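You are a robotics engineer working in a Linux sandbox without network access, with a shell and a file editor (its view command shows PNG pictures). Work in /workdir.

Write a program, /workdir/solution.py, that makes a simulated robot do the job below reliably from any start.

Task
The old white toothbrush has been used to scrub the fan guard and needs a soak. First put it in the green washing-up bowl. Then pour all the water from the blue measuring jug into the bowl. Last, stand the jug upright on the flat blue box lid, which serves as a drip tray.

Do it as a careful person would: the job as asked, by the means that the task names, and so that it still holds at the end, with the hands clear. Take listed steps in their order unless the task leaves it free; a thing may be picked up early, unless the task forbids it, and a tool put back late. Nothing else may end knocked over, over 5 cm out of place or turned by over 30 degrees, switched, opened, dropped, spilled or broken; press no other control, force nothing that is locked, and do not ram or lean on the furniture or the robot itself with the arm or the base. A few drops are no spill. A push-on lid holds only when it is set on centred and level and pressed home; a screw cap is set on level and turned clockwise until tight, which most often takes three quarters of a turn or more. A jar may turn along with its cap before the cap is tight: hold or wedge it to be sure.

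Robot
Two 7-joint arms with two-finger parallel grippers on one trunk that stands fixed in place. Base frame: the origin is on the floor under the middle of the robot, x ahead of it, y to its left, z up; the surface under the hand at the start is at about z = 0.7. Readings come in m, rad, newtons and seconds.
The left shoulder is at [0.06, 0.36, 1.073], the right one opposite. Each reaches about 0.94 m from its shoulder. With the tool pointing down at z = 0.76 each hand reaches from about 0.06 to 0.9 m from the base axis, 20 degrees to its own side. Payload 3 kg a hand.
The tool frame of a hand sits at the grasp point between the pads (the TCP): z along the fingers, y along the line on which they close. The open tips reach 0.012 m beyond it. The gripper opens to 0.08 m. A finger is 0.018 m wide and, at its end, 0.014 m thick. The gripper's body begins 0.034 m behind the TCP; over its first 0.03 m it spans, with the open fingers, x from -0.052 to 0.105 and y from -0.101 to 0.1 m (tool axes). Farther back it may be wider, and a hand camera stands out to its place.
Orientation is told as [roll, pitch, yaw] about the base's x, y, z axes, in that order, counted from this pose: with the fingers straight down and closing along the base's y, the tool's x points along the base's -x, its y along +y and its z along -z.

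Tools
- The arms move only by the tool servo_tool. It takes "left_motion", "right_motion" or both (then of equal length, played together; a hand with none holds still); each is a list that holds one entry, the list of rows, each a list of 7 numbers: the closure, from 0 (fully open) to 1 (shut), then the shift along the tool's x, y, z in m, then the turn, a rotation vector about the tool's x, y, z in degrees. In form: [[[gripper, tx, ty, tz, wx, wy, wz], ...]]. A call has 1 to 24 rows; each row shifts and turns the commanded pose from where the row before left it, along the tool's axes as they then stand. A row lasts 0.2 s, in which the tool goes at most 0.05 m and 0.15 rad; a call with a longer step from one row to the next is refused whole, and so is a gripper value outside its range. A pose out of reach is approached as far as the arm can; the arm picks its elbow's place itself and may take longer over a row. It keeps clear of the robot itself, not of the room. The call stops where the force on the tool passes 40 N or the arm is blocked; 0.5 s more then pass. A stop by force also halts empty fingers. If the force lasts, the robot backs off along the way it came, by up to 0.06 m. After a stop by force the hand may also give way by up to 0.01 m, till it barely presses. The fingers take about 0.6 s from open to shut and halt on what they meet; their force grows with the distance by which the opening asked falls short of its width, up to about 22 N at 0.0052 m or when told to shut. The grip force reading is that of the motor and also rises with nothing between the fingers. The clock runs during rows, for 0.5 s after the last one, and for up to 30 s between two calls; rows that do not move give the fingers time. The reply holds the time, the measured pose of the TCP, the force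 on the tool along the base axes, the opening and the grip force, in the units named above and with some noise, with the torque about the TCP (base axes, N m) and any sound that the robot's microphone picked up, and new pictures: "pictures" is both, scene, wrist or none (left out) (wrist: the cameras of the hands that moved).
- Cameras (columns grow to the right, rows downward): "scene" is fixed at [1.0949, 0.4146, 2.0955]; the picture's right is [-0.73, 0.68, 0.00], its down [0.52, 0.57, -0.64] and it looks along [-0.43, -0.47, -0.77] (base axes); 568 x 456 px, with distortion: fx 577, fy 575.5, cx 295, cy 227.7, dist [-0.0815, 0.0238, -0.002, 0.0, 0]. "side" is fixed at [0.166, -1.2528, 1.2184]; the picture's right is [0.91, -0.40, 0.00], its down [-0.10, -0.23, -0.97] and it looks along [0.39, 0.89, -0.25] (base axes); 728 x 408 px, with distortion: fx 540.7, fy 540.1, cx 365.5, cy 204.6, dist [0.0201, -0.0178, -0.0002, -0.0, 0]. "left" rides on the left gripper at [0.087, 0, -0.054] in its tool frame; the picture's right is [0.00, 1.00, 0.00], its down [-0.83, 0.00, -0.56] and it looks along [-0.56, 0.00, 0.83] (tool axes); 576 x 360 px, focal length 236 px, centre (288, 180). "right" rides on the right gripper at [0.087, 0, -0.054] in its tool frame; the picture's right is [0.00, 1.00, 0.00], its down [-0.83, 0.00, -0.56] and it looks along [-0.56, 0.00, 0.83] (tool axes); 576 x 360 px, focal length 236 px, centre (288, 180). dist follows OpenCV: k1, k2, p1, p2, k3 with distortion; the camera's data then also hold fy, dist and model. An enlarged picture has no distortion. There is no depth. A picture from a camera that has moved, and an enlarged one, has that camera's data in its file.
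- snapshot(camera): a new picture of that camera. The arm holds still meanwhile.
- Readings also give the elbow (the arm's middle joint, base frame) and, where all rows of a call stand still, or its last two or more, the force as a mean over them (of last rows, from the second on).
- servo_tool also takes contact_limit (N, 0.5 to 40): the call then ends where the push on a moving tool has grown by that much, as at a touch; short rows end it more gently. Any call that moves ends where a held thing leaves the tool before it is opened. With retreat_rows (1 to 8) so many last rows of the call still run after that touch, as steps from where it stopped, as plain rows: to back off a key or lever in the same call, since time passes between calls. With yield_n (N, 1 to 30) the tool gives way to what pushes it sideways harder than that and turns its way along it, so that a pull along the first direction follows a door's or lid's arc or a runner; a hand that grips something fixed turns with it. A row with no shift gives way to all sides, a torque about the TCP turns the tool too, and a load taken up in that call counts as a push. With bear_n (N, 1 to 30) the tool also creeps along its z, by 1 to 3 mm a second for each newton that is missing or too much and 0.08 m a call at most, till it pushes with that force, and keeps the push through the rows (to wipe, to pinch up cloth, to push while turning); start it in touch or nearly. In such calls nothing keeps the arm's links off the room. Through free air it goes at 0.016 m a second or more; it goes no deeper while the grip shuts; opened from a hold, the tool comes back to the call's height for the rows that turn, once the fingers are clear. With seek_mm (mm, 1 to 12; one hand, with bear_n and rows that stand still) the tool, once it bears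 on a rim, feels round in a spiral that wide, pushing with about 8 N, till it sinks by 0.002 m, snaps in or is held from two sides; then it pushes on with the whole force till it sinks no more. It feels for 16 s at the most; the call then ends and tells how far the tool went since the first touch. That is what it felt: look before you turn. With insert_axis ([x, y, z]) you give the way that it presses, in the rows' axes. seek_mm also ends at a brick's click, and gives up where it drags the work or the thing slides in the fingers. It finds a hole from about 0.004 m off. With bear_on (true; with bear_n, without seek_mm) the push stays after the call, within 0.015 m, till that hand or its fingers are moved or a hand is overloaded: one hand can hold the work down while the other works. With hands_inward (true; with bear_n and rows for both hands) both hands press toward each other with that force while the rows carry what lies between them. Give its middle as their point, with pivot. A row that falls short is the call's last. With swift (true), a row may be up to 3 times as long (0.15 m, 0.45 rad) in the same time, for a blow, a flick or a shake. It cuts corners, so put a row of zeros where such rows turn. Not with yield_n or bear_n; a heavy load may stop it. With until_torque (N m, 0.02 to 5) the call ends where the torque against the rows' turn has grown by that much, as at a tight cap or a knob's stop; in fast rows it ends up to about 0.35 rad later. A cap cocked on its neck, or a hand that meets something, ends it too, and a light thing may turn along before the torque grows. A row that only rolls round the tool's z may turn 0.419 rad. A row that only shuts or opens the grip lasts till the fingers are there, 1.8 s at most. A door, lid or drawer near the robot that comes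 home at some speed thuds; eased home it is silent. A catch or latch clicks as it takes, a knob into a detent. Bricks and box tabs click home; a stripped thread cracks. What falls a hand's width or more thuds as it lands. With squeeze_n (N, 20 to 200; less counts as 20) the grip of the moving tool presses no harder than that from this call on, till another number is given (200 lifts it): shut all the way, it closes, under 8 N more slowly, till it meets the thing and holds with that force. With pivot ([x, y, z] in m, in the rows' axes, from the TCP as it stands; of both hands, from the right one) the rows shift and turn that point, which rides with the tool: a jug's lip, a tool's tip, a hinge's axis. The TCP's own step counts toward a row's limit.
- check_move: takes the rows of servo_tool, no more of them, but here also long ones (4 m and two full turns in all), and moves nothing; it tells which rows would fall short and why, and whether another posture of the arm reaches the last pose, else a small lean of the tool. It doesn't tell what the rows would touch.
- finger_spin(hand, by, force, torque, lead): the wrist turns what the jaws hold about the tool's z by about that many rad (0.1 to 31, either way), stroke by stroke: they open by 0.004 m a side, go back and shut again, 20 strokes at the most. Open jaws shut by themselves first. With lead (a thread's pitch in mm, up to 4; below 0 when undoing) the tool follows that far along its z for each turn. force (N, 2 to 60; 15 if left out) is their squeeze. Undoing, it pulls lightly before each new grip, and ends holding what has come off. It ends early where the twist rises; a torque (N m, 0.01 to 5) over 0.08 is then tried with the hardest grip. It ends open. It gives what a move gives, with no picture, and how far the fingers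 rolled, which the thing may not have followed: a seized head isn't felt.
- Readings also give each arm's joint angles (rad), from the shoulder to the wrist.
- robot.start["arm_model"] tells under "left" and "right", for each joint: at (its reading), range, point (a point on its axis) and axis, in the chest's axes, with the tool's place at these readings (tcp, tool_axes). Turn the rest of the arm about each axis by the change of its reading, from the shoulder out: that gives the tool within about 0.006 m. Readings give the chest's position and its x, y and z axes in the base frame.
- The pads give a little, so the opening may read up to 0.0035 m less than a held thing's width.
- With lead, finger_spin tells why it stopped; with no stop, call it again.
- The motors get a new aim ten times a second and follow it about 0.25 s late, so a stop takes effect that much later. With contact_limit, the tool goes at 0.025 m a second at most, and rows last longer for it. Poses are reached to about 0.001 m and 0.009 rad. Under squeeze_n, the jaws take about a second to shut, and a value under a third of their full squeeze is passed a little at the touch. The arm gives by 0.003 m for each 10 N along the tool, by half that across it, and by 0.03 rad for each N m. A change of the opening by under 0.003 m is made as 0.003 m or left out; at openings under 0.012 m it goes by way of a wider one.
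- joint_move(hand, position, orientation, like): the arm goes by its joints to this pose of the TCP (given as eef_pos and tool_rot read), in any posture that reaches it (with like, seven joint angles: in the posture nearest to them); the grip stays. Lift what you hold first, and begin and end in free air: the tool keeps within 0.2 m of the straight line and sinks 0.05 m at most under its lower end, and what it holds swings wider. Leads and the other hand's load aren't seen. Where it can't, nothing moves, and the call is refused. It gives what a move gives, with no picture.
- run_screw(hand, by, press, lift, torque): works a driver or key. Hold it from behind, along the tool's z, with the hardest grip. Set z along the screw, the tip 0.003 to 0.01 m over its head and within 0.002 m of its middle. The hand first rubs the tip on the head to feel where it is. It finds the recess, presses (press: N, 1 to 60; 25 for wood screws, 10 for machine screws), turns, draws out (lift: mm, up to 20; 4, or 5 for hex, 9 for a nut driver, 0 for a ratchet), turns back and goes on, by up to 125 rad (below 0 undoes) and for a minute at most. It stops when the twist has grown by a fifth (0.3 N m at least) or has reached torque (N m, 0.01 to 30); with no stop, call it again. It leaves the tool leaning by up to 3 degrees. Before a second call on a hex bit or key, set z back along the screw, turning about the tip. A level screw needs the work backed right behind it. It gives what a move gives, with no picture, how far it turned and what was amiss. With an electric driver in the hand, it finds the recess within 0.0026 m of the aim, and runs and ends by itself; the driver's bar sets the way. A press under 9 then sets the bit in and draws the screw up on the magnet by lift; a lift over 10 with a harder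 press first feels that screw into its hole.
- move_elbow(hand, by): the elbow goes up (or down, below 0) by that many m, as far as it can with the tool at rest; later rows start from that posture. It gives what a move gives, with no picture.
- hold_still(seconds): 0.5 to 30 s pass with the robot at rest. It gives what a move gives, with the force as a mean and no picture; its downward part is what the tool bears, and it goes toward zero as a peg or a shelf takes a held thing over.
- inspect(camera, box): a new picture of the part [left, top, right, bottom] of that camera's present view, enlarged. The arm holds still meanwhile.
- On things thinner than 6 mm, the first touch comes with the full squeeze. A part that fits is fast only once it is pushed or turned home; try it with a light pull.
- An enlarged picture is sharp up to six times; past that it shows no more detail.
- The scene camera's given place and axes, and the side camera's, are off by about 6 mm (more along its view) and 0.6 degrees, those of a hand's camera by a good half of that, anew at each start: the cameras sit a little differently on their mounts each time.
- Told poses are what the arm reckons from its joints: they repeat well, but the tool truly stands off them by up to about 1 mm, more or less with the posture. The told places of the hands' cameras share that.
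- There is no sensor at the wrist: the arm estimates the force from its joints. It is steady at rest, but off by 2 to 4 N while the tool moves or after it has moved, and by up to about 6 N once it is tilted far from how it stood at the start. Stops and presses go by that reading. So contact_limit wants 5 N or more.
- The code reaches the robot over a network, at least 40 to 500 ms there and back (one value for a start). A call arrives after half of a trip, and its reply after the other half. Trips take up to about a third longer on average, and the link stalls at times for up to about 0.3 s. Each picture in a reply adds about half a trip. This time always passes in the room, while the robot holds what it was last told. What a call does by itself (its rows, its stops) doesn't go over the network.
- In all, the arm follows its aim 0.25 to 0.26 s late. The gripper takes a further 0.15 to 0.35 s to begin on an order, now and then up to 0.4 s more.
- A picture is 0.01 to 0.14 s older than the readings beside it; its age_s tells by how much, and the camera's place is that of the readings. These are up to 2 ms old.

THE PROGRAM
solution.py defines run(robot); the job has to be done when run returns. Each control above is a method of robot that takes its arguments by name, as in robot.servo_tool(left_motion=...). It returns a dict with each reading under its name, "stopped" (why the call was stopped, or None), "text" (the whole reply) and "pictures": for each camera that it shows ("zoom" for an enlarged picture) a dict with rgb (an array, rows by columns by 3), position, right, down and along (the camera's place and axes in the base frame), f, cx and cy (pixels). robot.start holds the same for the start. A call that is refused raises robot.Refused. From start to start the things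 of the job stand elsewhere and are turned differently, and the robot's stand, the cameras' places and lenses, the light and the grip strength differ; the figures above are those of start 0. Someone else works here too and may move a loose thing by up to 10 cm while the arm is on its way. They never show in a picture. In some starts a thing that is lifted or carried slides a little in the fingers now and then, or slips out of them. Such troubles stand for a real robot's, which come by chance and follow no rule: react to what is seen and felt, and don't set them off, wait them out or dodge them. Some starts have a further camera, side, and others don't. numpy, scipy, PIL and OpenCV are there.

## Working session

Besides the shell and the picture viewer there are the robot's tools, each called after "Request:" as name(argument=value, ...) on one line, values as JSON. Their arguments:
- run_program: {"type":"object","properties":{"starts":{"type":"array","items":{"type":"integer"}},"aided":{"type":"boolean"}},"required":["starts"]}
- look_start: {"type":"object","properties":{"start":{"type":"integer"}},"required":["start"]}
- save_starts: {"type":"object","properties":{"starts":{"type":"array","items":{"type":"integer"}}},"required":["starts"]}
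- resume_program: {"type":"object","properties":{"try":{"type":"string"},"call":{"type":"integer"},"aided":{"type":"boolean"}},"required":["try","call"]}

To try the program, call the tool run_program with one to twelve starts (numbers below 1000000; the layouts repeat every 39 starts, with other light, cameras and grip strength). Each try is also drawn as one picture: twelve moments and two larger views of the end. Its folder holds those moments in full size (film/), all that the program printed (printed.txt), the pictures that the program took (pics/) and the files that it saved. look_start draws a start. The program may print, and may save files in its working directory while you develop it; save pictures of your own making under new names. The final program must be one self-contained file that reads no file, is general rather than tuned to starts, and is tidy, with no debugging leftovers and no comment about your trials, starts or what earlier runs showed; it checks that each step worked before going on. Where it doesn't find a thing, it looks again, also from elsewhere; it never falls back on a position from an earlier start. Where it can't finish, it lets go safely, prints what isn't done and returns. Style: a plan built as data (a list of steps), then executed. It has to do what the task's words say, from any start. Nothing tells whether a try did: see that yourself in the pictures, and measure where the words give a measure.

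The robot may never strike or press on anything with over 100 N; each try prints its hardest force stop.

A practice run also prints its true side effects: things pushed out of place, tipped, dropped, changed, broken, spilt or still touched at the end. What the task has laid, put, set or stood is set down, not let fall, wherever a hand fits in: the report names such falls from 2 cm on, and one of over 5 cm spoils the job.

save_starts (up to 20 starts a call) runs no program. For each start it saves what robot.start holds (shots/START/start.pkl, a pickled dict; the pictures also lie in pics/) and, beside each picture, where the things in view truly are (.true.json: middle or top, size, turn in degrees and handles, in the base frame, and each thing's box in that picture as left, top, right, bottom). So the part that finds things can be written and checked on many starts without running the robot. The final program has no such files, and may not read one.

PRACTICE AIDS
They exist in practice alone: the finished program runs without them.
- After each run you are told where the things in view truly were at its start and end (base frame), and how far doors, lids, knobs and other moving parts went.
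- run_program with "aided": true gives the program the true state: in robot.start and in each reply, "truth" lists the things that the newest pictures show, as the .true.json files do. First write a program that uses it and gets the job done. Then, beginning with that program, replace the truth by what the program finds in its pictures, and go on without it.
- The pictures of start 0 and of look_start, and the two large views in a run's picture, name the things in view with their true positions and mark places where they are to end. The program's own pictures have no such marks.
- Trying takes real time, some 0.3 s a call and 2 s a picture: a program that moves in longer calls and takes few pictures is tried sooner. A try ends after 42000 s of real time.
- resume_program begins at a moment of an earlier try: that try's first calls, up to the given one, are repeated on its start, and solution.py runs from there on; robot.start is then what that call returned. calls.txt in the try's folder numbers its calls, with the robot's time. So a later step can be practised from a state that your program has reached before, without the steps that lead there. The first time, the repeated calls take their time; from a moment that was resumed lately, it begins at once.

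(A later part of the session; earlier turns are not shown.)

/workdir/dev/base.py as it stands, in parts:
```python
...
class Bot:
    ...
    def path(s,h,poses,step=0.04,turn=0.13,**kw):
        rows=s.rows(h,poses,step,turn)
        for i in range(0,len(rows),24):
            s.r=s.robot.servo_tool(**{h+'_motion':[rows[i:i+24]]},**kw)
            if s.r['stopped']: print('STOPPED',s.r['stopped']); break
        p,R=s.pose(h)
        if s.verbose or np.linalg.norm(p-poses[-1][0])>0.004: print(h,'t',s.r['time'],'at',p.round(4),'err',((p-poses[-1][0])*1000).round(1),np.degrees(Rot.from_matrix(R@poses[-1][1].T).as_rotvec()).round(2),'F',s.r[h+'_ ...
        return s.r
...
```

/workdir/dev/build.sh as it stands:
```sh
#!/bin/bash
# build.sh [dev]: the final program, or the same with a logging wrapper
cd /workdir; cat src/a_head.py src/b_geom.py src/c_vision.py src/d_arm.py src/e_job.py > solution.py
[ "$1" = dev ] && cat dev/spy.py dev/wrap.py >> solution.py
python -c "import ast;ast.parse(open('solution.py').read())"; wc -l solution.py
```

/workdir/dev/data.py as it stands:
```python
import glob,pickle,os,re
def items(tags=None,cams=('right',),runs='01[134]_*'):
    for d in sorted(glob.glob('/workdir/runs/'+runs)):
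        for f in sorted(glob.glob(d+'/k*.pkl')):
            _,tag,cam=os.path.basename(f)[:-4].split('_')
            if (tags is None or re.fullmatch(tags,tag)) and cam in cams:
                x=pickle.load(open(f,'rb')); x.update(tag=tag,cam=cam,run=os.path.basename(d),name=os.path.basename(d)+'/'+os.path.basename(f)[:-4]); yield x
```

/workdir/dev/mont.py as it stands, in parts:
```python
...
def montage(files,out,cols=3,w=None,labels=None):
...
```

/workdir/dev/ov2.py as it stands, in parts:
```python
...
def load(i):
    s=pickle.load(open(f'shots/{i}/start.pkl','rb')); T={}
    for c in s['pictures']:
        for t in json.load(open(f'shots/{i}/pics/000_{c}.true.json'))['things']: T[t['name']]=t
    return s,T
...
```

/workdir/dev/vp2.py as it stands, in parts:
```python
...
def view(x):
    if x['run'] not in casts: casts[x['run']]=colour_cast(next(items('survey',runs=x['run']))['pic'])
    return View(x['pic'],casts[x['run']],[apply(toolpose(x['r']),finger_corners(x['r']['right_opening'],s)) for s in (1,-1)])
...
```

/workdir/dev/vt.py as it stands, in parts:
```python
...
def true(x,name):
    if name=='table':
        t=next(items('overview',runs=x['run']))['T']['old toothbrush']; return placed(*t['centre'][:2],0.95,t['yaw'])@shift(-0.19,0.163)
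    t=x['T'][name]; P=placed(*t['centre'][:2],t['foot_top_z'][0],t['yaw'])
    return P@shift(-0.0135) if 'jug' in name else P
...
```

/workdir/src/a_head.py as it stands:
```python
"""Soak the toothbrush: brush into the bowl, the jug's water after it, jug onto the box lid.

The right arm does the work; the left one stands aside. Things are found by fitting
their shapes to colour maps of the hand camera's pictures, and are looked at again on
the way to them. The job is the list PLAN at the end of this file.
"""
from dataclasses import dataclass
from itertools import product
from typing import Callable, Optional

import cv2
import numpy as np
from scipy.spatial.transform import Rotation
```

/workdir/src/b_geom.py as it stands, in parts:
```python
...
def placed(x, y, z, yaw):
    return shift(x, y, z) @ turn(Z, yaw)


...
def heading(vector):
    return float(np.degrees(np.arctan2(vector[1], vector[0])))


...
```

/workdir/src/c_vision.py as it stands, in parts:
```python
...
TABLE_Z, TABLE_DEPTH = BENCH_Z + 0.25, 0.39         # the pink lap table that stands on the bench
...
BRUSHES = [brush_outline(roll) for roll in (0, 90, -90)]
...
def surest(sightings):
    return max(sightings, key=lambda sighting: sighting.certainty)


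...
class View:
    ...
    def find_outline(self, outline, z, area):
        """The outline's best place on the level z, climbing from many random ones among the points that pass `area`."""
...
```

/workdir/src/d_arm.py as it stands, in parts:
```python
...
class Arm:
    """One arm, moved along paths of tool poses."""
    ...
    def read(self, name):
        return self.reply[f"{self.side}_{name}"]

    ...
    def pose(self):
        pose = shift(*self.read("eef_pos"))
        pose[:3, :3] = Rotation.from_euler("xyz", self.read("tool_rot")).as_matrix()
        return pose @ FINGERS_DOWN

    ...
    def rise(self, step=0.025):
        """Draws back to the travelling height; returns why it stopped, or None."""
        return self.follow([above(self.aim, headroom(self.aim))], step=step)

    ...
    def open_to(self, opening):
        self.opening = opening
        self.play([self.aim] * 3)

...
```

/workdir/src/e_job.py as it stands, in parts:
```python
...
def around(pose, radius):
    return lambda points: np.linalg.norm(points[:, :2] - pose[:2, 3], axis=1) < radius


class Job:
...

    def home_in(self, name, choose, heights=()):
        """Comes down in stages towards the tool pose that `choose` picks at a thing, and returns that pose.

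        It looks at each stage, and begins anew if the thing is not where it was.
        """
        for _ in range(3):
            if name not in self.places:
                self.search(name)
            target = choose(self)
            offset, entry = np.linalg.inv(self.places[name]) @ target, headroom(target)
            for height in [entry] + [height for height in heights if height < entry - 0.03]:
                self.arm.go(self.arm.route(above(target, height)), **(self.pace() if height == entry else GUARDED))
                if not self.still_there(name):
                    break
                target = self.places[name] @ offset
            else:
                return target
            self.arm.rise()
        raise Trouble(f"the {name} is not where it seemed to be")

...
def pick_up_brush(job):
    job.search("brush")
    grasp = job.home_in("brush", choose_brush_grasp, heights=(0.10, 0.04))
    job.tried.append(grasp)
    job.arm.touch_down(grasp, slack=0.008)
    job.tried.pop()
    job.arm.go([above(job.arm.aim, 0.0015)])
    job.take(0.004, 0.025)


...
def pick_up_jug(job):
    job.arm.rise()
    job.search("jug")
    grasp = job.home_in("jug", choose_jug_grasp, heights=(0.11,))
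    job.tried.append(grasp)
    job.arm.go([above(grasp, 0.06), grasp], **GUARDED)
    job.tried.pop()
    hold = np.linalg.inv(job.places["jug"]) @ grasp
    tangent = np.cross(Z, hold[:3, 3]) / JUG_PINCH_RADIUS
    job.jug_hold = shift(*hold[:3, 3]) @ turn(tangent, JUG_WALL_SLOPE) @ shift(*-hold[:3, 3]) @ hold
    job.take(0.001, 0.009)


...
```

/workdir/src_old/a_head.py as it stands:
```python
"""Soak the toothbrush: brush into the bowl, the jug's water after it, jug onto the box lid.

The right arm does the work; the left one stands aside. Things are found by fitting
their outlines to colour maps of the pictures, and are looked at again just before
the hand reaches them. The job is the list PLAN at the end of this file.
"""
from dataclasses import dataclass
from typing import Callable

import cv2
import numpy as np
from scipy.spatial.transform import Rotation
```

```bash
cd /workdir && head -50 runs/022_start8/printed.txt | cut -c1-150; cat dev/vp2.py; cat dev/km.py; cat dev/mont.py
```

```text
  see k3 brush 1.14 err -3 13 -0
  see k4 brush 1.18 err -1 4 0
  see k5 brush 1.12 err -221 254 -146
  see k6 brush 1.01 err -565 -109 104
  see k7 brush 0.93 err -50 14 110
  see k8 brush 1.11 err -342 315 -101
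  see k9 brush 1.11 err -264 233 -143
  see k10 brush 1.39 err 10 7 1
  see k11 brush 1.35 err 10 8 1
  see k12 brush 0.69 err -7 -16 -138
  see k13 brush 1.19 err 11 13 0
  see k14 brush 1.27 err -1 4 0
  see k15 brush 1.11 err -222 254 -147
  see k16 brush 0.97 err -567 -103 104
  see k17 brush 0.88 err -101 -3 175
  see k18 brush 1.05 err -279 290 -102
  see k19 brush 1.15 err -264 234 -142
  see k20 brush 1.10 err 13 7 0
  see k21 brush 1.34 err 12 8 0
  see k22 brush 0.70 err -21 -34 -154
  see k23 brush 1.19 err 10 13 -0
  see k24 brush 1.29 err -2 4 0
  see k25 brush 1.15 err -222 253 -146
  see k26 brush 0.93 err -567 -102 104
  see k27 brush 0.87 err -276 225 1
  see k28 brush 1.07 err -341 316 -101
  see k29 brush 1.08 err -264 232 -142
  see k30 brush 1.15 err 13 8 0
  see k31 brush 1.38 err 12 8 1
  see k32 brush 0.72 err 54 9 -175
Setback while trying to pick up the toothbrush: the brush is not where it seemed to be
  see k33 brush 1.23 err 3 5 0
  see k35 brush 1.20 err 12 7 0
  see k36 brush 1.31 err 12 8 0
  see k37 brush 0.78 err 49 4 9
  see k38 brush 1.21 err 12 12 -0
  see k39 brush 1.20 err 4 4 1
  see k40 brush 1.13 err -223 253 -146
  see k41 brush 1.01 err -566 -108 104
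  see k42 brush 0.88 err -72 105 123
  see k43 brush 1.06 err -261 301 -101
  see k44 brush 1.11 err -263 233 -141
  see k45 brush 1.25 err 12 7 0
  see k46 brush 1.30 err 12 8 0
  see k47 brush 0.67 err 37 21 49
  see k48 brush 1.14 err 10 12 0
  see k49 brush 1.29 err -3 3 -0
  see k50 brush 1.05 err -277 218 -139
  see k51 brush 0.98 err -567 -104 104
  see k52 brush 0.91 err -50 14 109
import sys; sys.path.insert(0,'/workdir/dev')
from data import *
exec(''.join(open('/workdir/src/'+f).read() for f in ('a_head.py','b_geom.py','c_vision.py','d_arm.py','e_job.py')))
def toolpose(r):
    p=shift(*r['right_eef_pos']); p[:3,:3]=Rotation.from_euler('xyz',r['right_tool_rot']).as_matrix(); return p@FINGERS_DOWN
casts={}
def view(x):
    if x['run'] not in casts: casts[x['run']]=colour_cast(next(items('survey',runs=x['run']))['pic'])
    return View(x['pic'],casts[x['run']],[apply(toolpose(x['r']),finger_corners(x['r']['right_opening'],s)) for s in (1,-1)])
if __name__=='__main__':
  for d in sorted(glob.glob('/workdir/runs/0[12]*'))[-17:]:
    run=os.path.basename(d); x=next(items('laybrushinbowl',runs=run),None)
    if not x: continue
    t=x['T']['washing up bowl']; P=placed(*t['centre'][:2],0,t['yaw']); v=view(x); o=[]
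    for last in (P,None,P@turn(Z,88)):
        e=np.linalg.inv(P)@v.find_patch(BOWL,last).pose; o.append('%3.0f %3.0f %3.0f |'%(e[0,3]*1000,e[1,3]*1000,wrap(heading(e[:3,0]),0,180)))
    print(run,x['r']['right_eef_pos'][2],*o)
import sys,glob,pickle,cv2,os
sys.path.insert(0,'/workdir/dev')
from mont import montage
d=sys.argv[1]; cols=int(sys.argv[2]); w=int(sys.argv[3]); sel=[int(a) for a in sys.argv[4:]]
out=[]
for k,f in enumerate(sorted(glob.glob(d+'/k*.pkl'))):
    if sel and k not in sel: continue
    im=pickle.load(open(f,'rb'))['pic']['rgb'][:,:,::-1]
    o='/tmp/'+os.path.basename(f)[:-4]+'.png'; cv2.imwrite(o,cv2.resize(im,(w,im.shape[0]*w//im.shape[1]),interpolation=cv2.INTER_AREA)); out.append(o)
montage(out,'/workdir/dev/m1.png',cols)
import sys,cv2,numpy as np
def montage(files,out,cols=3,w=None,labels=None):
    ims=[cv2.imread(f) for f in files]
    H=max(i.shape[0] for i in ims);W=max(i.shape[1] for i in ims)
    rows=(len(ims)+cols-1)//cols
    M=np.zeros((rows*H,cols*W,3),np.uint8)
    for k,i in enumerate(ims):
        r,c=divmod(k,cols); M[r*H:r*H+i.shape[0],c*W:c*W+i.shape[1]]=i
        cv2.putText(M,labels[k] if labels else files[k][-28:],(c*W+3,r*H+14),0,0.5,(0,255,255),1)
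    if w: M=cv2.resize(M,(w,int(M.shape[0]*w/M.shape[1])),interpolation=cv2.INTER_AREA)
    cv2.imwrite(out,M)
if __name__=='__main__':
    montage(sys.argv[3:],sys.argv[1],int(sys.argv[2]))
```

View /workdir/runs/022_start8/film.png

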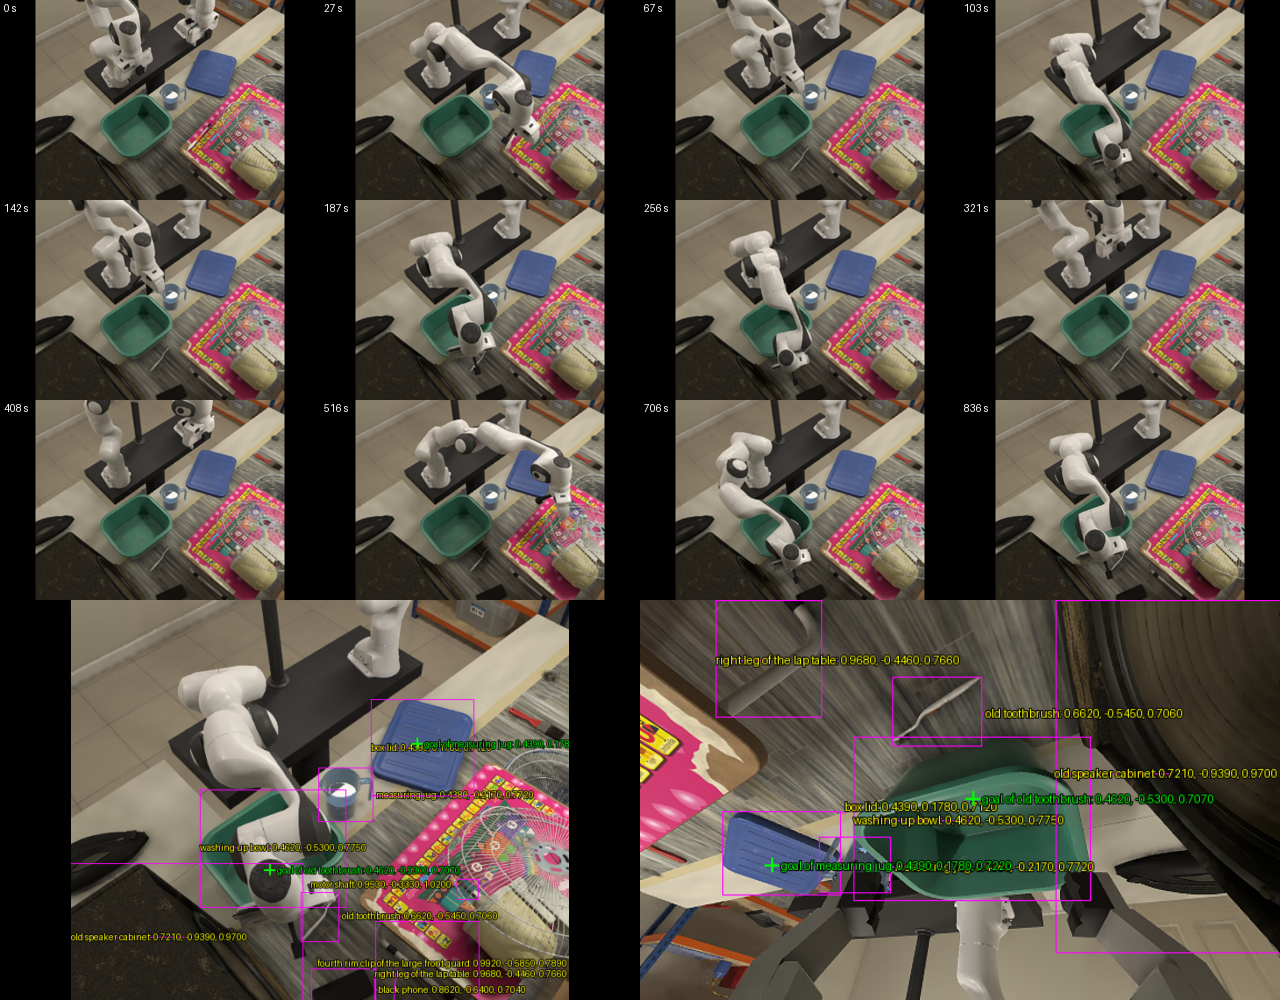

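```bash
cd /workdir && cat dev/data.py && python - <<'E'
import pickle,glob,cv2,numpy as np,sys
sys.path.insert(0,'dev')
from mont import montage
fs=[]
for k in (3,4,10,11,12,32):
    f=[f for f in glob.glob('runs/022_start8/k*.pkl') if f.split('/')[-1].startswith('k%02d_'%k)][0]
    d=pickle.load(open(f,'rb')); print(k,d['r']['right_eef_pos'],d['r']['right_tool_rot'])
    cv2.imwrite('/tmp/k%d.png'%k,d['pic']['rgb'][:,:,::-1]); fs.append('/tmp/k%d.png'%k)
montage(fs,'dev/m1.png',2)
E
```

```text
import glob,pickle,os,re
def items(tags=None,cams=('right',),runs='01[134]_*'):
    for d in sorted(glob.glob('/workdir/runs/'+runs)):
        for f in sorted(glob.glob(d+'/k*.pkl')):
            _,tag,cam=os.path.basename(f)[:-4].split('_')
            if (tags is None or re.fullmatch(tags,tag)) and cam in cams:
                x=pickle.load(open(f,'rb')); x.update(tag=tag,cam=cam,run=os.path.basename(d),name=os.path.basename(d)+'/'+os.path.basename(f)[:-4]); yield x
3 [0.6598, -0.4502, 1.1995] [-0.002, -0.001, 0.005]
4 [0.6598, -0.52, 1.1199] [0.002, 0.002, 1.573]
10 [0.7315, -0.6289, 1.0596] [0.005, -0.189, 2.658]
11 [0.6954, -0.6175, 0.8104] [0.005, -0.19, 2.665]
12 [0.6852, -0.6111, 0.7523] [0.005, -0.188, 2.665]
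32 [0.6827, -0.6175, 0.7557] [-0.089, -0.213, 2.686]
```

View /workdir/dev/m1.png

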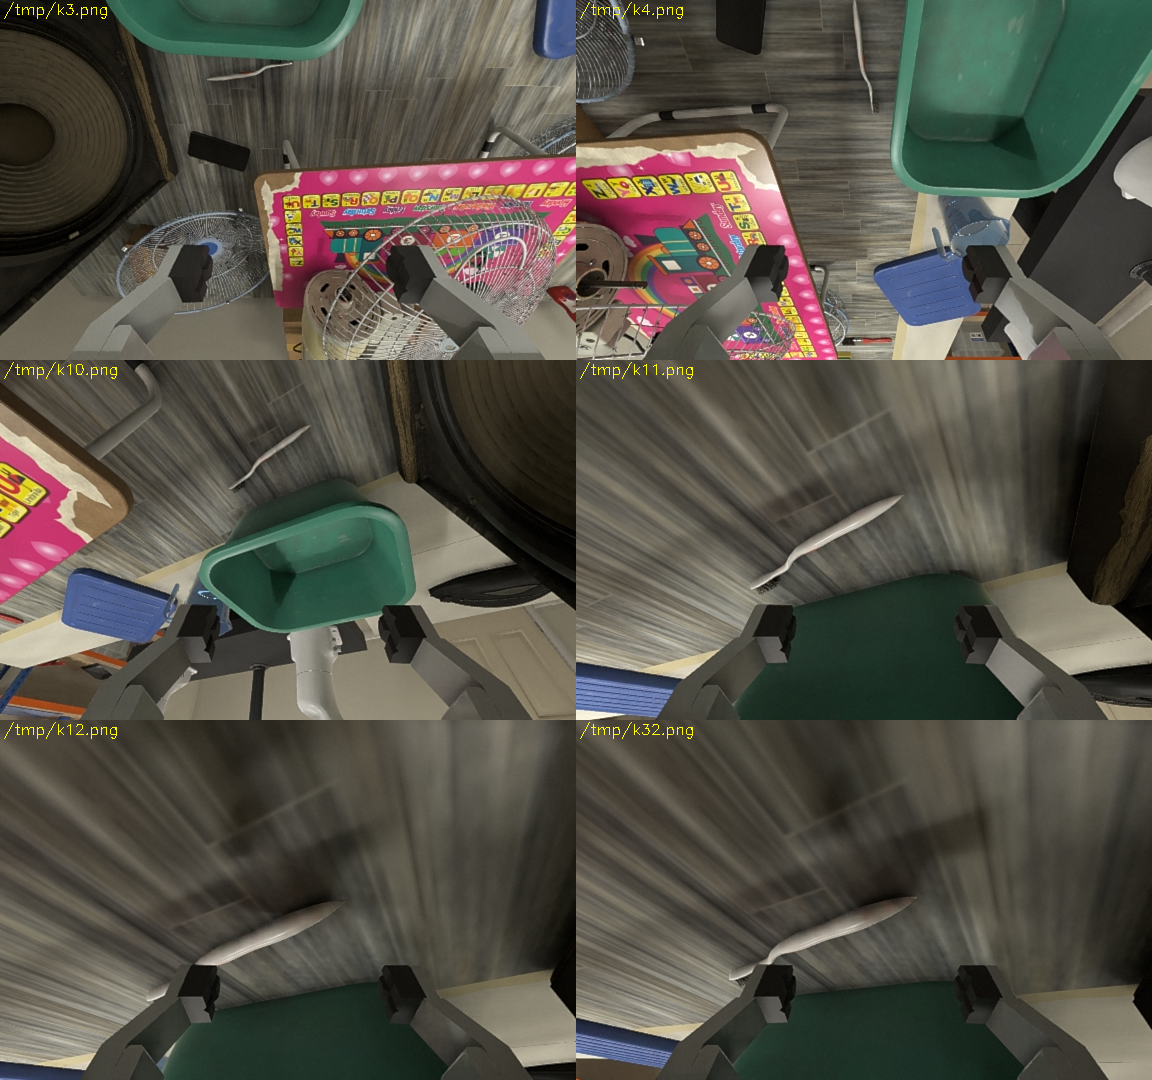

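```bash
cd /workdir && cat > dev/brush_stage.py <<'E'
import sys; sys.path.insert(0,'/workdir/dev')
from vp2 import *
from multiprocessing import Pool
def one(run):
    out=[]
    for x in items('pickupbrush',runs=run):
        t=x['T'].get('old toothbrush')
        if not t or t['centre'][2]<0.9 or x['r']['right_eef_pos'][2]>1.1: continue
        P=placed(*t['centre'][:2],TABLE_Z,t['yaw']); v=view(x)
        s=surest(v.find_outline(o,TABLE_Z,around(P,0.2)) for o in BRUSHES); e=np.linalg.inv(P)@s.pose
        out.append('z%.2f %.2f (%3.0f %3.0f %2.0f)'%(x['r']['right_eef_pos'][2],s.certainty,e[0,3]*1000,e[1,3]*1000,heading(e[:3,0])))
    return run+' '+' | '.join(out)
runs=[os.path.basename(d) for d in sorted(glob.glob('/workdir/runs/0*')) if '018'<=os.path.basename(d)[:3]<='021']
with Pool(4) as p: print(*p.map(one,runs),sep='\n')
E
time python dev/brush_stage.py
```

```text
018_start11 z1.06 1.77 (  5   2 -0) | z1.00 1.72 (  9   1 -1)
018_start21 z1.06 1.80 ( -2   0  0) | z1.00 1.74 ( -3   0 -0)
018_start8 z1.06 1.78 (  4  -4 -0) | z1.00 1.72 (  5  -3 -0)
019_start15 z1.06 1.80 (  1   3  0) | z1.00 1.74 (  1   3  0)
019_start6 z1.06 1.77 (  3   3 -1) | z1.00 1.75 (  3   3 -0)
020_start56 z1.06 1.81 ( -2   0  0) | z1.00 1.79 ( -1  -0 -0)
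020_start57 z1.06 1.77 (  6   4 -1) | z1.00 1.76 (  6   4 -0) | z1.06 1.77 (  7   3  0) | z1.00 1.75 (  6   2 -0)
020_start58 z1.06 1.79 (  2   1 -0) | z1.00 1.75 (  2   1 -0)
020_start62 z1.06 1.79 (  3   1 -1) | z1.01 1.73 (  4  -0 -0)
020_start63 z1.06 1.79 ( -1  -2  0) | z1.01 1.64 ( -3  -1 -0)
020_start64 z1.06 1.78 (  0  -2 -0) | z1.00 1.73 ( -1  -1  0)
020_start65 z1.06 1.79 ( -0   1  0) | z1.01 1.66 ( -4   2 -1) | z1.06 1.75 ( -3   2  1) | z1.01 1.69 (  0   0  1)
020_start66 z1.06 1.77 (  5   2  0) | z1.00 1.77 ( 11   1 -0)
020_start68 z1.06 1.79 (  4   3 -1) | z1.00 1.77 (  4   2 -1)
020_start69 z1.06 1.79 (  6  -1 -1) | z1.00 1.75 (  4  -0 -1)
020_start70 z1.06 1.75 (  1   2 -1) | z1.01 1.67 ( -1   1 -1)
020_start71 z1.06 1.76 (  5  -1 -1) | z1.00 1.74 (  4  -1 -1)
021_start62 z1.06 1.79 (  3   1 -1) | z1.00 1.73 (  3  -0 -1)
021_start63 z1.06 1.80 ( -2  -2  0) | z1.01 1.66 ( -3  -1 -0)
021_start69 z1.06 1.78 (  5  -0 -1) | z1.00 1.73 (  5   0 -1)
021_start72 z1.06 1.78 (  3   3 -0) | z1.00 1.74 (  3   3  0)
021_start73 z1.06 1.80 ( -5  -4 -0) | z1.00 1.76 ( -4  -5  0)
021_start74 z1.06 1.82 (  1   3  0) | z1.00 1.75 (  0   4 -0)
021_start75 z1.06 1.80 ( -1   3 -1) | z1.00 1.77 ( -0   3 -0)
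021_start76 z1.06 1.79 (  0  -1 -0) | z1.00 1.77 ( -2  -2 -1)
021_start77 z1.06 1.76 (  7  -0 -1) | z1.00 1.59 (  8  -0 -0)
real	0m32.561s
user	0m57.474s
sys	0m4.488s
```

```bash
cd /workdir && python - <<'E'
p='src/e_job.py'; s=open(p).read()
s=s.replace('''    def home_in(self, name, choose, heights=()):
        """Comes down in stages towards the tool pose that `choose` picks at a thing, and returns that pose.

        It looks at each stage, and begins anew if the thing is not where it was.
        """''','''    def home_in(self, name, choose, closest=np.inf):
        """Comes over the tool pose that `choose` picks at a thing, and returns that pose.

        It looks from the travelling height and from `closest` over the pose, and begins
        anew if the thing is not where it was.
        """''')
s=s.replace('''            for height in [entry] + [height for height in heights if height < entry - 0.03]:''','''            for height in [entry, closest] if closest < entry else [entry]:''')
s=s.replace('heights=(0.10, 0.04)','closest=0.13').replace('heights=(0.11,)','closest=0.11')
open(p,'w').write(s)
E
grep -n "closest" src/e_job.py; dev/build.sh dev
```

```text
92:    def home_in(self, name, choose, closest=np.inf):
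95:        It looks from the travelling height and from `closest` over the pose, and begins
103:            for height in [entry, closest] if closest < entry else [entry]:
181:    grasp = job.home_in("brush", choose_brush_grasp, closest=0.13)
232:    grasp = job.home_in("jug", choose_jug_grasp, closest=0.11)
846 solution.py
```

Request:
resume_program(try="014_start8", call=17, aided=true)

```text
start 8: the program ran to its end; ended at 540 s after 240 calls; force stops 0; side effects: bowl was pushed out of place; rear guard was pushed out of place; toothbrush was dropped, not set down; old toothbrush was let fall 37 cm into its place; picture: runs/023_start8/film.png
truly, at the start (base frame, m): old toothbrush middle [0.798, -0.392, 0.963], turned -85.0 degrees; washing up bowl middle [0.462, -0.53, 0.775], turned 87.0 degrees; measuring jug middle [0.438, -0.217, 0.772], turned 57.0 degrees; box lid middle [0.439, 0.178, 0.712], turned 115.0 degrees
truly, at the end (base frame, m): old toothbrush middle [0.556, -0.219, 0.706], turned 55.0 degrees; washing up bowl middle [0.336, -0.55, 0.775], turned 94.0 degrees; measuring jug middle [0.438, -0.217, 0.772], turned 57.0 degrees; box lid middle [0.439, 0.178, 0.712], turned 115.0 degrees; folding lap table middle [0.95, -0.2, 0.932], turned -86.0 degrees; motor shaft middle [0.96, -0.322, 1.02], turned to -0.0 degrees (shut 0.0, open 360.0); green pull ring middle [0.988, -0.077, 0.954], turned -78.0 degrees
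truly, parts that move: motor shaft turns from 0 (shut) to 360 (open) degrees: 0 at the start, 0 to 0 on the way, -0 at the end; right leg of the lap table turns from 0 (shut) to 97 (open) degrees: -0 at the start, -0 to -0 on the way, -0 at the end; fourth rim clip of the large front guard turns from 0 (shut) to 70 (open) degrees: 70 at the start, 70 to 70 on the way, 70 at the end; left leg of the lap table turns from 0 (shut) to 97 (open) degrees: -0 at the start, -0 to -0 on the way, -0 at the end; fan speed dial turns from 0 (shut) to 90 (open) degrees: 0.1 at the start, 0 to 0.1 on the way, 0 at the end; first rim clip of the small front guard turns from 0 (shut) to 70 (open) degrees: 70 at the start, 70 to 70 on the way, 70 at the end; fifth rim clip of the small front guard turns from 0 (shut) to 70 (open) degrees: 70 at the start, 70 to 70 on the way, 70 at the end
 err -172 -129 92
  see k20 brush 1.11 err -124 305 -67
  see k21 brush 0.98 err -115 191 141
  see k22 brush 0.92 err -176 466 -178
  see k23 brush 1.01 err -168 244 119
  see k24 brush 1.01 err -275 361 -84
  see k25 brush 1.12 err -82 -337 35
  MOVED pickupbrush servo_tool 225.6 old toothbrush [0.514, -0.233, 1.095] 100.0 -> [0.556, -0.219, 0.706] 55.0 90 hand [0.6669, -0.2186, 1.1046]
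  see k26 brush 1.14 err 260 -242 162
  see k27 brush 1.18 err 353 -297 142
Setback while trying to pick up the toothbrush: the hand can't get at the brush
  see k28 brush 1.02 err 119 -307 -143
  see k29 brush 1.08 err -8 -4 0
  see k30 brush 1.00 err 70 -267 -156
  see k31 brush 1.30 err 8 -6 0
  see k32 brush 1.25 err -9 -4 -0
  see k33 brush 0.97 err -47 -340 43
  see k34 brush 1.29 err 1 -16 0
  see k35 brush 0.91 err 1 -3 0
  see k36 brush 1.07 err 134 -296 40
  see k37 brush 1.18 err -8 -4 0
  see k38 brush 1.02 err 115 -304 39
  see k39 brush 1.28 err 5 -6 1
  see k40 brush 1.27 err -10 -4 0
  see k41 brush 0.98 err -47 -340 43
  see k42 brush 1.30 err 1 -16 -0
  see k43 brush 1.02 err 2 -4 0
  see k44 brush 0.76 err 9 -4 1
  see k45 brush 1.03 err 135 -296 40
  see k46 brush 1.19 err -10 -4 0
  see k47 brush 1.01 err 231 -218 38
  see k48 brush 0.95 err -410 -382 -54
  see k49 brush 1.27 err -8 -5 -0
  see k50 brush 1.01 err -46 -340 43
  see k51 brush 1.29 err 2 -16 1
  see k52 brush 0.99 err 5 -4 -0
Setback while trying to pick up the toothbrush: the brush is not where it seemed to be
  see k53 brush 1.01 err 173 -261 -138
  see k54 brush 0.95 err -251 242 -56
  see k55 brush 1.00 err 231 -218 38
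  see k56 brush 0.99 err 144 185 -34
  see k57 brush 1.23 err -10 -4 0
  see k58 brush 1.02 err -46 -340 43
  see k59 brush 1.29 err 4 -16 0
  see k60 brush 0.91 err 3 -4 0
  see k61 brush 1.03 err 173 -261 -137
  see k62 brush 1.13 err -9 -4 -0
  see k63 brush 1.00 err 230 -218 38
  see k64 brush 1.31 err 8 -6 1
  see k65 brush 0.83 err 160 141 145
  see k66 brush 1.02 err 173 -260 -137
  see k67 brush 0.94 err -252 241 -56
  see k68 brush 0.99 err 70 -269 -157
  see k69 brush 1.26 err 7 -6 1
  see k70 brush 1.26 err -7 -4 1
  see k71 brush 0.94 err -46 -340 42
  see k72 brush 1.29 err 7 -16 1
  see k73 brush 0.96 err 2 -4 0
Setback while trying to pick up the toothbrush: the brush is not where it seemed to be
Not done: pick up the toothbrush; lay the toothbrush in the bowl; pick up the jug; pour the water into the bowl; stand the jug on the lid.
  t-1 take(y154,l13)
```

```bash
cd /workdir && head -40 runs/023_start8/printed.txt | cut -c1-230; sed -n 17,70p runs/023_start8/calls.txt | tr '\n' ';'
```

```text
  see k3 brush 1.20 err 12 12 0
  see k4 brush 1.26 err -3 4 0
  see k5 brush 1.11 err -222 254 -147
  see k6 brush 0.96 err -218 236 -2
  see k7 brush 0.87 err -101 -3 175
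  see k8 brush 1.15 err -241 305 -103
  see k9 brush 1.14 err -264 233 -142
  see k10 brush 1.43 err 9 7 0
  see k11 brush 1.39 err 11 8 0
  MOVED pickupbrush servo_tool 115.3 washing up bowl [0.462, -0.53, 0.775] 87.0 -> [0.336, -0.55, 0.775] 94.0 0 hand [0.6781, -0.6103, 0.7196]
Setback while trying to pick up the toothbrush: the arm fell short of its aim
  see k12 brush 0.90 err -198 -385 -21
  see k13 brush 1.11 err -122 304 -67
  see k14 brush 0.96 err -108 191 141
  see k15 brush 0.91 err -228 -209 -157
  see k16 brush 1.03 err -161 243 119
  see k17 brush 1.04 err -254 366 -85
  see k18 brush 0.99 err -64 -345 28
Setback while trying to pick up the toothbrush: the hand can't get at the brush
  see k19 brush 1.01 err -172 -129 92
  see k20 brush 1.11 err -124 305 -67
  see k21 brush 0.98 err -115 191 141
  see k22 brush 0.92 err -176 466 -178
  see k23 brush 1.01 err -168 244 119
  see k24 brush 1.01 err -275 361 -84
  see k25 brush 1.12 err -82 -337 35
  MOVED pickupbrush servo_tool 225.6 old toothbrush [0.514, -0.233, 1.095] 100.0 -> [0.556, -0.219, 0.706] 55.0 90 hand [0.6669, -0.2186, 1.1046]
  see k26 brush 1.14 err 260 -242 162
  see k27 brush 1.18 err 353 -297 142
Setback while trying to pick up the toothbrush: the hand can't get at the brush
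  see k28 brush 1.02 err 119 -307 -143
  see k29 brush 1.08 err -8 -4 0
  see k30 brush 1.00 err 70 -267 -156
  see k31 brush 1.30 err 8 -6 0
  see k32 brush 1.25 err -9 -4 -0
  see k33 brush 0.97 err -47 -340 43
  see k34 brush 1.29 err 1 -16 0
  see k35 brush 0.91 err 1 -3 0
  see k36 brush 1.07 err 134 -296 40
  see k37 brush 1.18 err -8 -4 0
17 28.4 s hold_still;18 32.1 s servo_tool;19 36.2 s servo_tool;20 36.4 s snapshot;21 38.6 s servo_tool;22 38.8 s snapshot;23 42.3 s servo_tool;24 42.5 s snapshot;25 44.6 s servo_tool;26 44.9 s snapshot;27 50.8 s servo_tool;28 51.0 s snapshot;29 57.0 s servo_tool;30 57.2 s snapshot;31 61.9 s servo_tool;32 62.1 s snapshot;33 68.1 s servo_tool;34 68.2 s snapshot;35 73.8 s servo_tool;36 74.0 s snapshot;37 79.7 s servo_tool;38 79.9 s snapshot;39 82.2 s check_move;40 82.4 s check_move;41 82.6 s check_move;42 82.8 s check_move;43 83.0 s check_move;44 87.7 s servo_tool;45 92.4 s servo_tool;46 92.6 s snapshot;47 102.9 s servo_tool;48 103.1 s snapshot;49 109.6 s servo_tool;50 111.9 s servo_tool;51 113.4 s servo_tool;52 115.3 s servo_tool;53 119.6 s servo_tool;54 123.9 s servo_tool;55 127.8 s servo_tool;56 129.1 s servo_tool;57 132.6 s servo_tool;58 136.1 s servo_tool;59 136.3 s snapshot;60 142.2 s servo_tool;61 142.4 s snapshot;62 148.2 s servo_tool;63 148.4 s snapshot;64 152.7 s servo_tool;65 152.9 s snapshot;66 158.9 s servo_tool;67 159.1 s snapshot;68 164.9 s servo_tool;69 165.2 s snapshot;70 170.9 s servo_tool;
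```

View /workdir/runs/023_start8/film.png

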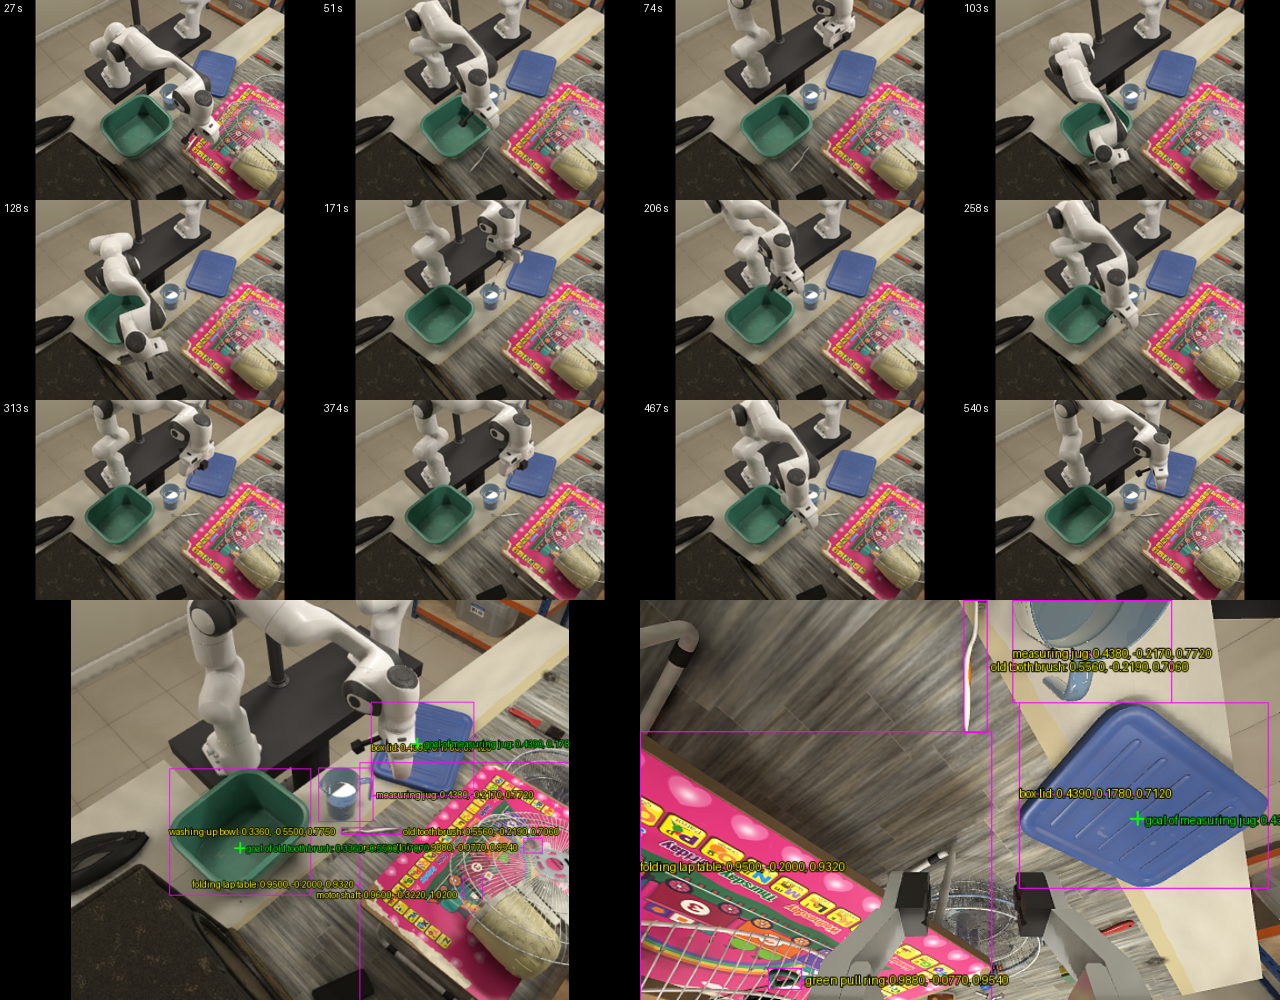

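```bash
cd /workdir && cat src/a_head.py src/b_geom.py src/c_vision.py src/d_arm.py > solution.py && cat >> solution.py <<'E'

def run(robot):
    a=Arm(robot,'right')
    def show(tag):
        for cam in ('scene','right'):
            r=robot.snapshot(camera=cam); cv2.imwrite(f'd_{tag}_{cam}.png',r['pictures'][cam]['rgb'][:,:,::-1])
            print(tag,cam,[(t['name'],t['centre'],t['yaw'],t['tilt']) for t in r.get('truth',[]) if t['name'] in('washing up bowl','old toothbrush')])
        print('   ',a.read('eef_pos'),a.read('joint angles'),a.read('elbow'),a.read('ft_force'),a.read('opening'))
    show('0')
    a.open_to(0); print(a.reply['text'][:300]); show('1')
    print(a.rise(step=0.008)); print(a.reply['text'][:400]); show('2')
E
```

```text
(no output)
```

Request:
resume_program(try="023_start8", call=51, aided=true)

```text
start 8: the program ran to its end; ended at 130 s after 10 calls; force stops 0; side effects: bowl was pushed out of place; toothbrush is still touched; picture: runs/024_start8/film.png
truly, at the start (base frame, m): old toothbrush middle [0.798, -0.392, 0.963], turned -85.0 degrees; washing up bowl middle [0.462, -0.53, 0.775], turned 87.0 degrees; measuring jug middle [0.438, -0.217, 0.772], turned 57.0 degrees; box lid middle [0.439, 0.178, 0.712], turned 115.0 degrees
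truly, at the end (base frame, m): old toothbrush middle [0.658, -0.642, 1.032], turned -27.0 degrees; washing up bowl middle [0.341, -0.551, 0.775], turned 99.0 degrees; measuring jug middle [0.438, -0.217, 0.772], turned 57.0 degrees; box lid middle [0.439, 0.178, 0.712], turned 115.0 degrees; old speaker cabinet middle [0.721, -0.939, 0.97], turned -92.0 degrees; black phone middle [0.862, -0.64, 0.704], turned -110.0 degrees; fourth rim clip of the large front guard middle [0.992, -0.585, 0.788], turned to 70.0 degrees (shut 0.0, open 70.0); motor shaft middle [0.952, -0.353, 1.02], turned to 0.0 degrees (shut 0.0, open 360.0); right leg of the lap table middle [0.968, -0.446, 0.766], turned to -0.0 degrees (shut 0.0, open 97.0)
truly, parts that move: motor shaft turns from 0 (shut) to 360 (open) degrees: 0 at the start, 0 to 0 on the way, 0 at the end; right leg of the lap table turns from 0 (shut) to 97 (open) degrees: -0 at the start, -0 to -0 on the way, -0 at the end; fourth rim clip of the large front guard turns from 0 (shut) to 70 (open) degrees: 70 at the start, 70 to 70 on the way, 70 at the end
0 scene [('old toothbrush', [0.662, -0.545, 0.706], -83.0, 90), ('washing up bowl', [0.462, -0.53, 0.775], 87.0, 0)]
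0 right [('old toothbrush', [0.662, -0.545, 0.706], -83.0, 90), ('washing up bowl', [0.462, -0.53, 0.775], 87.0, 0)]
    [0.6779, -0.6105, 0.7187] [-0.574, 1.007, 0.208, 1.44, -0.099, 0.915, -3.049] [0.3299, -0.5139, 1.1729] [0.1, 0.0, 0.4] 0.0727
time: 115.7
left_eef_pos: [0.35, 0.55, 1.1998]
left_tool_rot: [0.002, 0.002, -0.002]
left_ft_force: [-1.3, 0.8, -1.1]
left_mean force: [-1.55, 0.92, -1.03]
left_moment: [0.06, -0.19, 0.09]
left_opening: 0.0799
left_grip_force: 0.1
left_joint angles: [0.141, -0.799, -0.501, 2.347, -0.353, 1.532, -0.2
1 scene [('old toothbrush', [0.609, -0.584, 0.707], -27.0, 94), ('washing up bowl', [0.341, -0.551, 0.775], 99.0, 0)]
1 right [('old toothbrush', [0.609, -0.584, 0.707], -27.0, 94), ('washing up bowl', [0.341, -0.551, 0.775], 99.0, 0)]
    [0.6779, -0.6105, 0.7186] [-0.574, 1.007, 0.206, 1.44, -0.101, 0.916, -3.049] [0.3299, -0.5139, 1.1729] [0.2, 1.2, 0.6] 0.0094
None
time: 128.8
left_eef_pos: [0.3499, 0.55, 1.1999]
left_tool_rot: [0.002, 0.002, -0.002]
left_ft_force: [-2.9, 1.1, 1.1]
left_moment: [0.07, -0.32, 0.2]
left_opening: 0.0799
left_grip_force: 0.0
left_joint angles: [0.141, -0.799, -0.501, 2.347, -0.353, 1.532, -0.209]
left_elbow: [-0.109, 0.4239, 1.3449]
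right_eef_pos: [0.727, -0.6692, 1.0485]
right_tool_rot: [-0.094, -0.211, 2.684]
right_ft_force: [
2 scene [('old toothbrush', [0.658, -0.642, 1.033], -27.0, 95), ('washing up bowl', [0.341, -0.551, 0.775], 99.0, 0)]
2 right [('old toothbrush', [0.658, -0.642, 1.032], -27.0, 95), ('washing up bowl', [0.341, -0.551, 0.775], 99.0, 0)]
    [0.727, -0.6692, 1.0485] [-0.529, 1.047, 0.229, 0.466, -0.093, 1.845, -3.081] [0.341, -0.502, 1.1609] [-0.7, 0.1, -0.1] 0.0094
```

```bash
cd /workdir && ls shots/8/pics; python - <<'E'
import json,glob
for f in sorted(glob.glob('shots/8/pics/*scene*.true.json')):
    d=json.load(open(f)); d=d if isinstance(d,list) else d.get('things',d)
    for t in d: print({k:t[k] for k in t if k in('name','centre','size','yaw','tilt')})
E
ls runs/023_start8/film runs/022_start8/film
```

```text
000_left.json
000_left.png
000_left.true.json
000_right.json
000_right.png
000_right.true.json
000_scene.json
000_scene.png
000_scene.true.json
000_side.json
000_side.png
000_side.true.json
{'name': 'old toothbrush', 'centre': [0.798, -0.392, 0.963], 'size': [0.19, 0.012, 0.027], 'yaw': -85.0, 'tilt': 0}
{'name': 'washing up bowl', 'centre': [0.462, -0.53, 0.775], 'size': [0.36, 0.32, 0.15], 'yaw': 87.0, 'tilt': 0}
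{'name': 'measuring jug', 'centre': [0.438, -0.217, 0.772], 'size': [0.173, 0.12, 0.145], 'yaw': 57.0, 'tilt': 0}
{'name': 'box lid', 'centre': [0.439, 0.178, 0.712], 'size': [0.4, 0.29, 0.024], 'yaw': 115.0, 'tilt': 0}
runs/022_start8/film:
00_0s.png
01_27s.png
02_67s.png
03_103s.png
04_142s.png
05_187s.png
06_256s.png
07_321s.png
08_408s.png
09_516s.png
10_706s.png
11_836s.png

runs/023_start8/film:
00_27s.png
01_51s.png
02_74s.png
03_103s.png
04_128s.png
05_171s.png
06_206s.png
07_258s.png
08_313s.png
09_374s.png
10_467s.png
11_540s.png
```

```bash
cd /workdir && python - <<'E'
import cv2,glob,numpy as np,sys
sys.path.insert(0,'dev')
from mont import montage
fs=sorted(glob.glob('runs/023_start8/film/*')); fs=[f for f in fs if f.endswith(('png','jpg'))][:12]
out=[]
for k,f in enumerate(fs):
    im=cv2.imread(f); h,w=im.shape[:2]; c=im[int(h*.35):,int(w*.5):]; o='/tmp/f%02d.png'%k; cv2.imwrite(o,c); out.append(o)
montage(out,'dev/m1.png',4,labels=[f.split('/')[-1] for f in fs])
E
```

```text
(no output)
```

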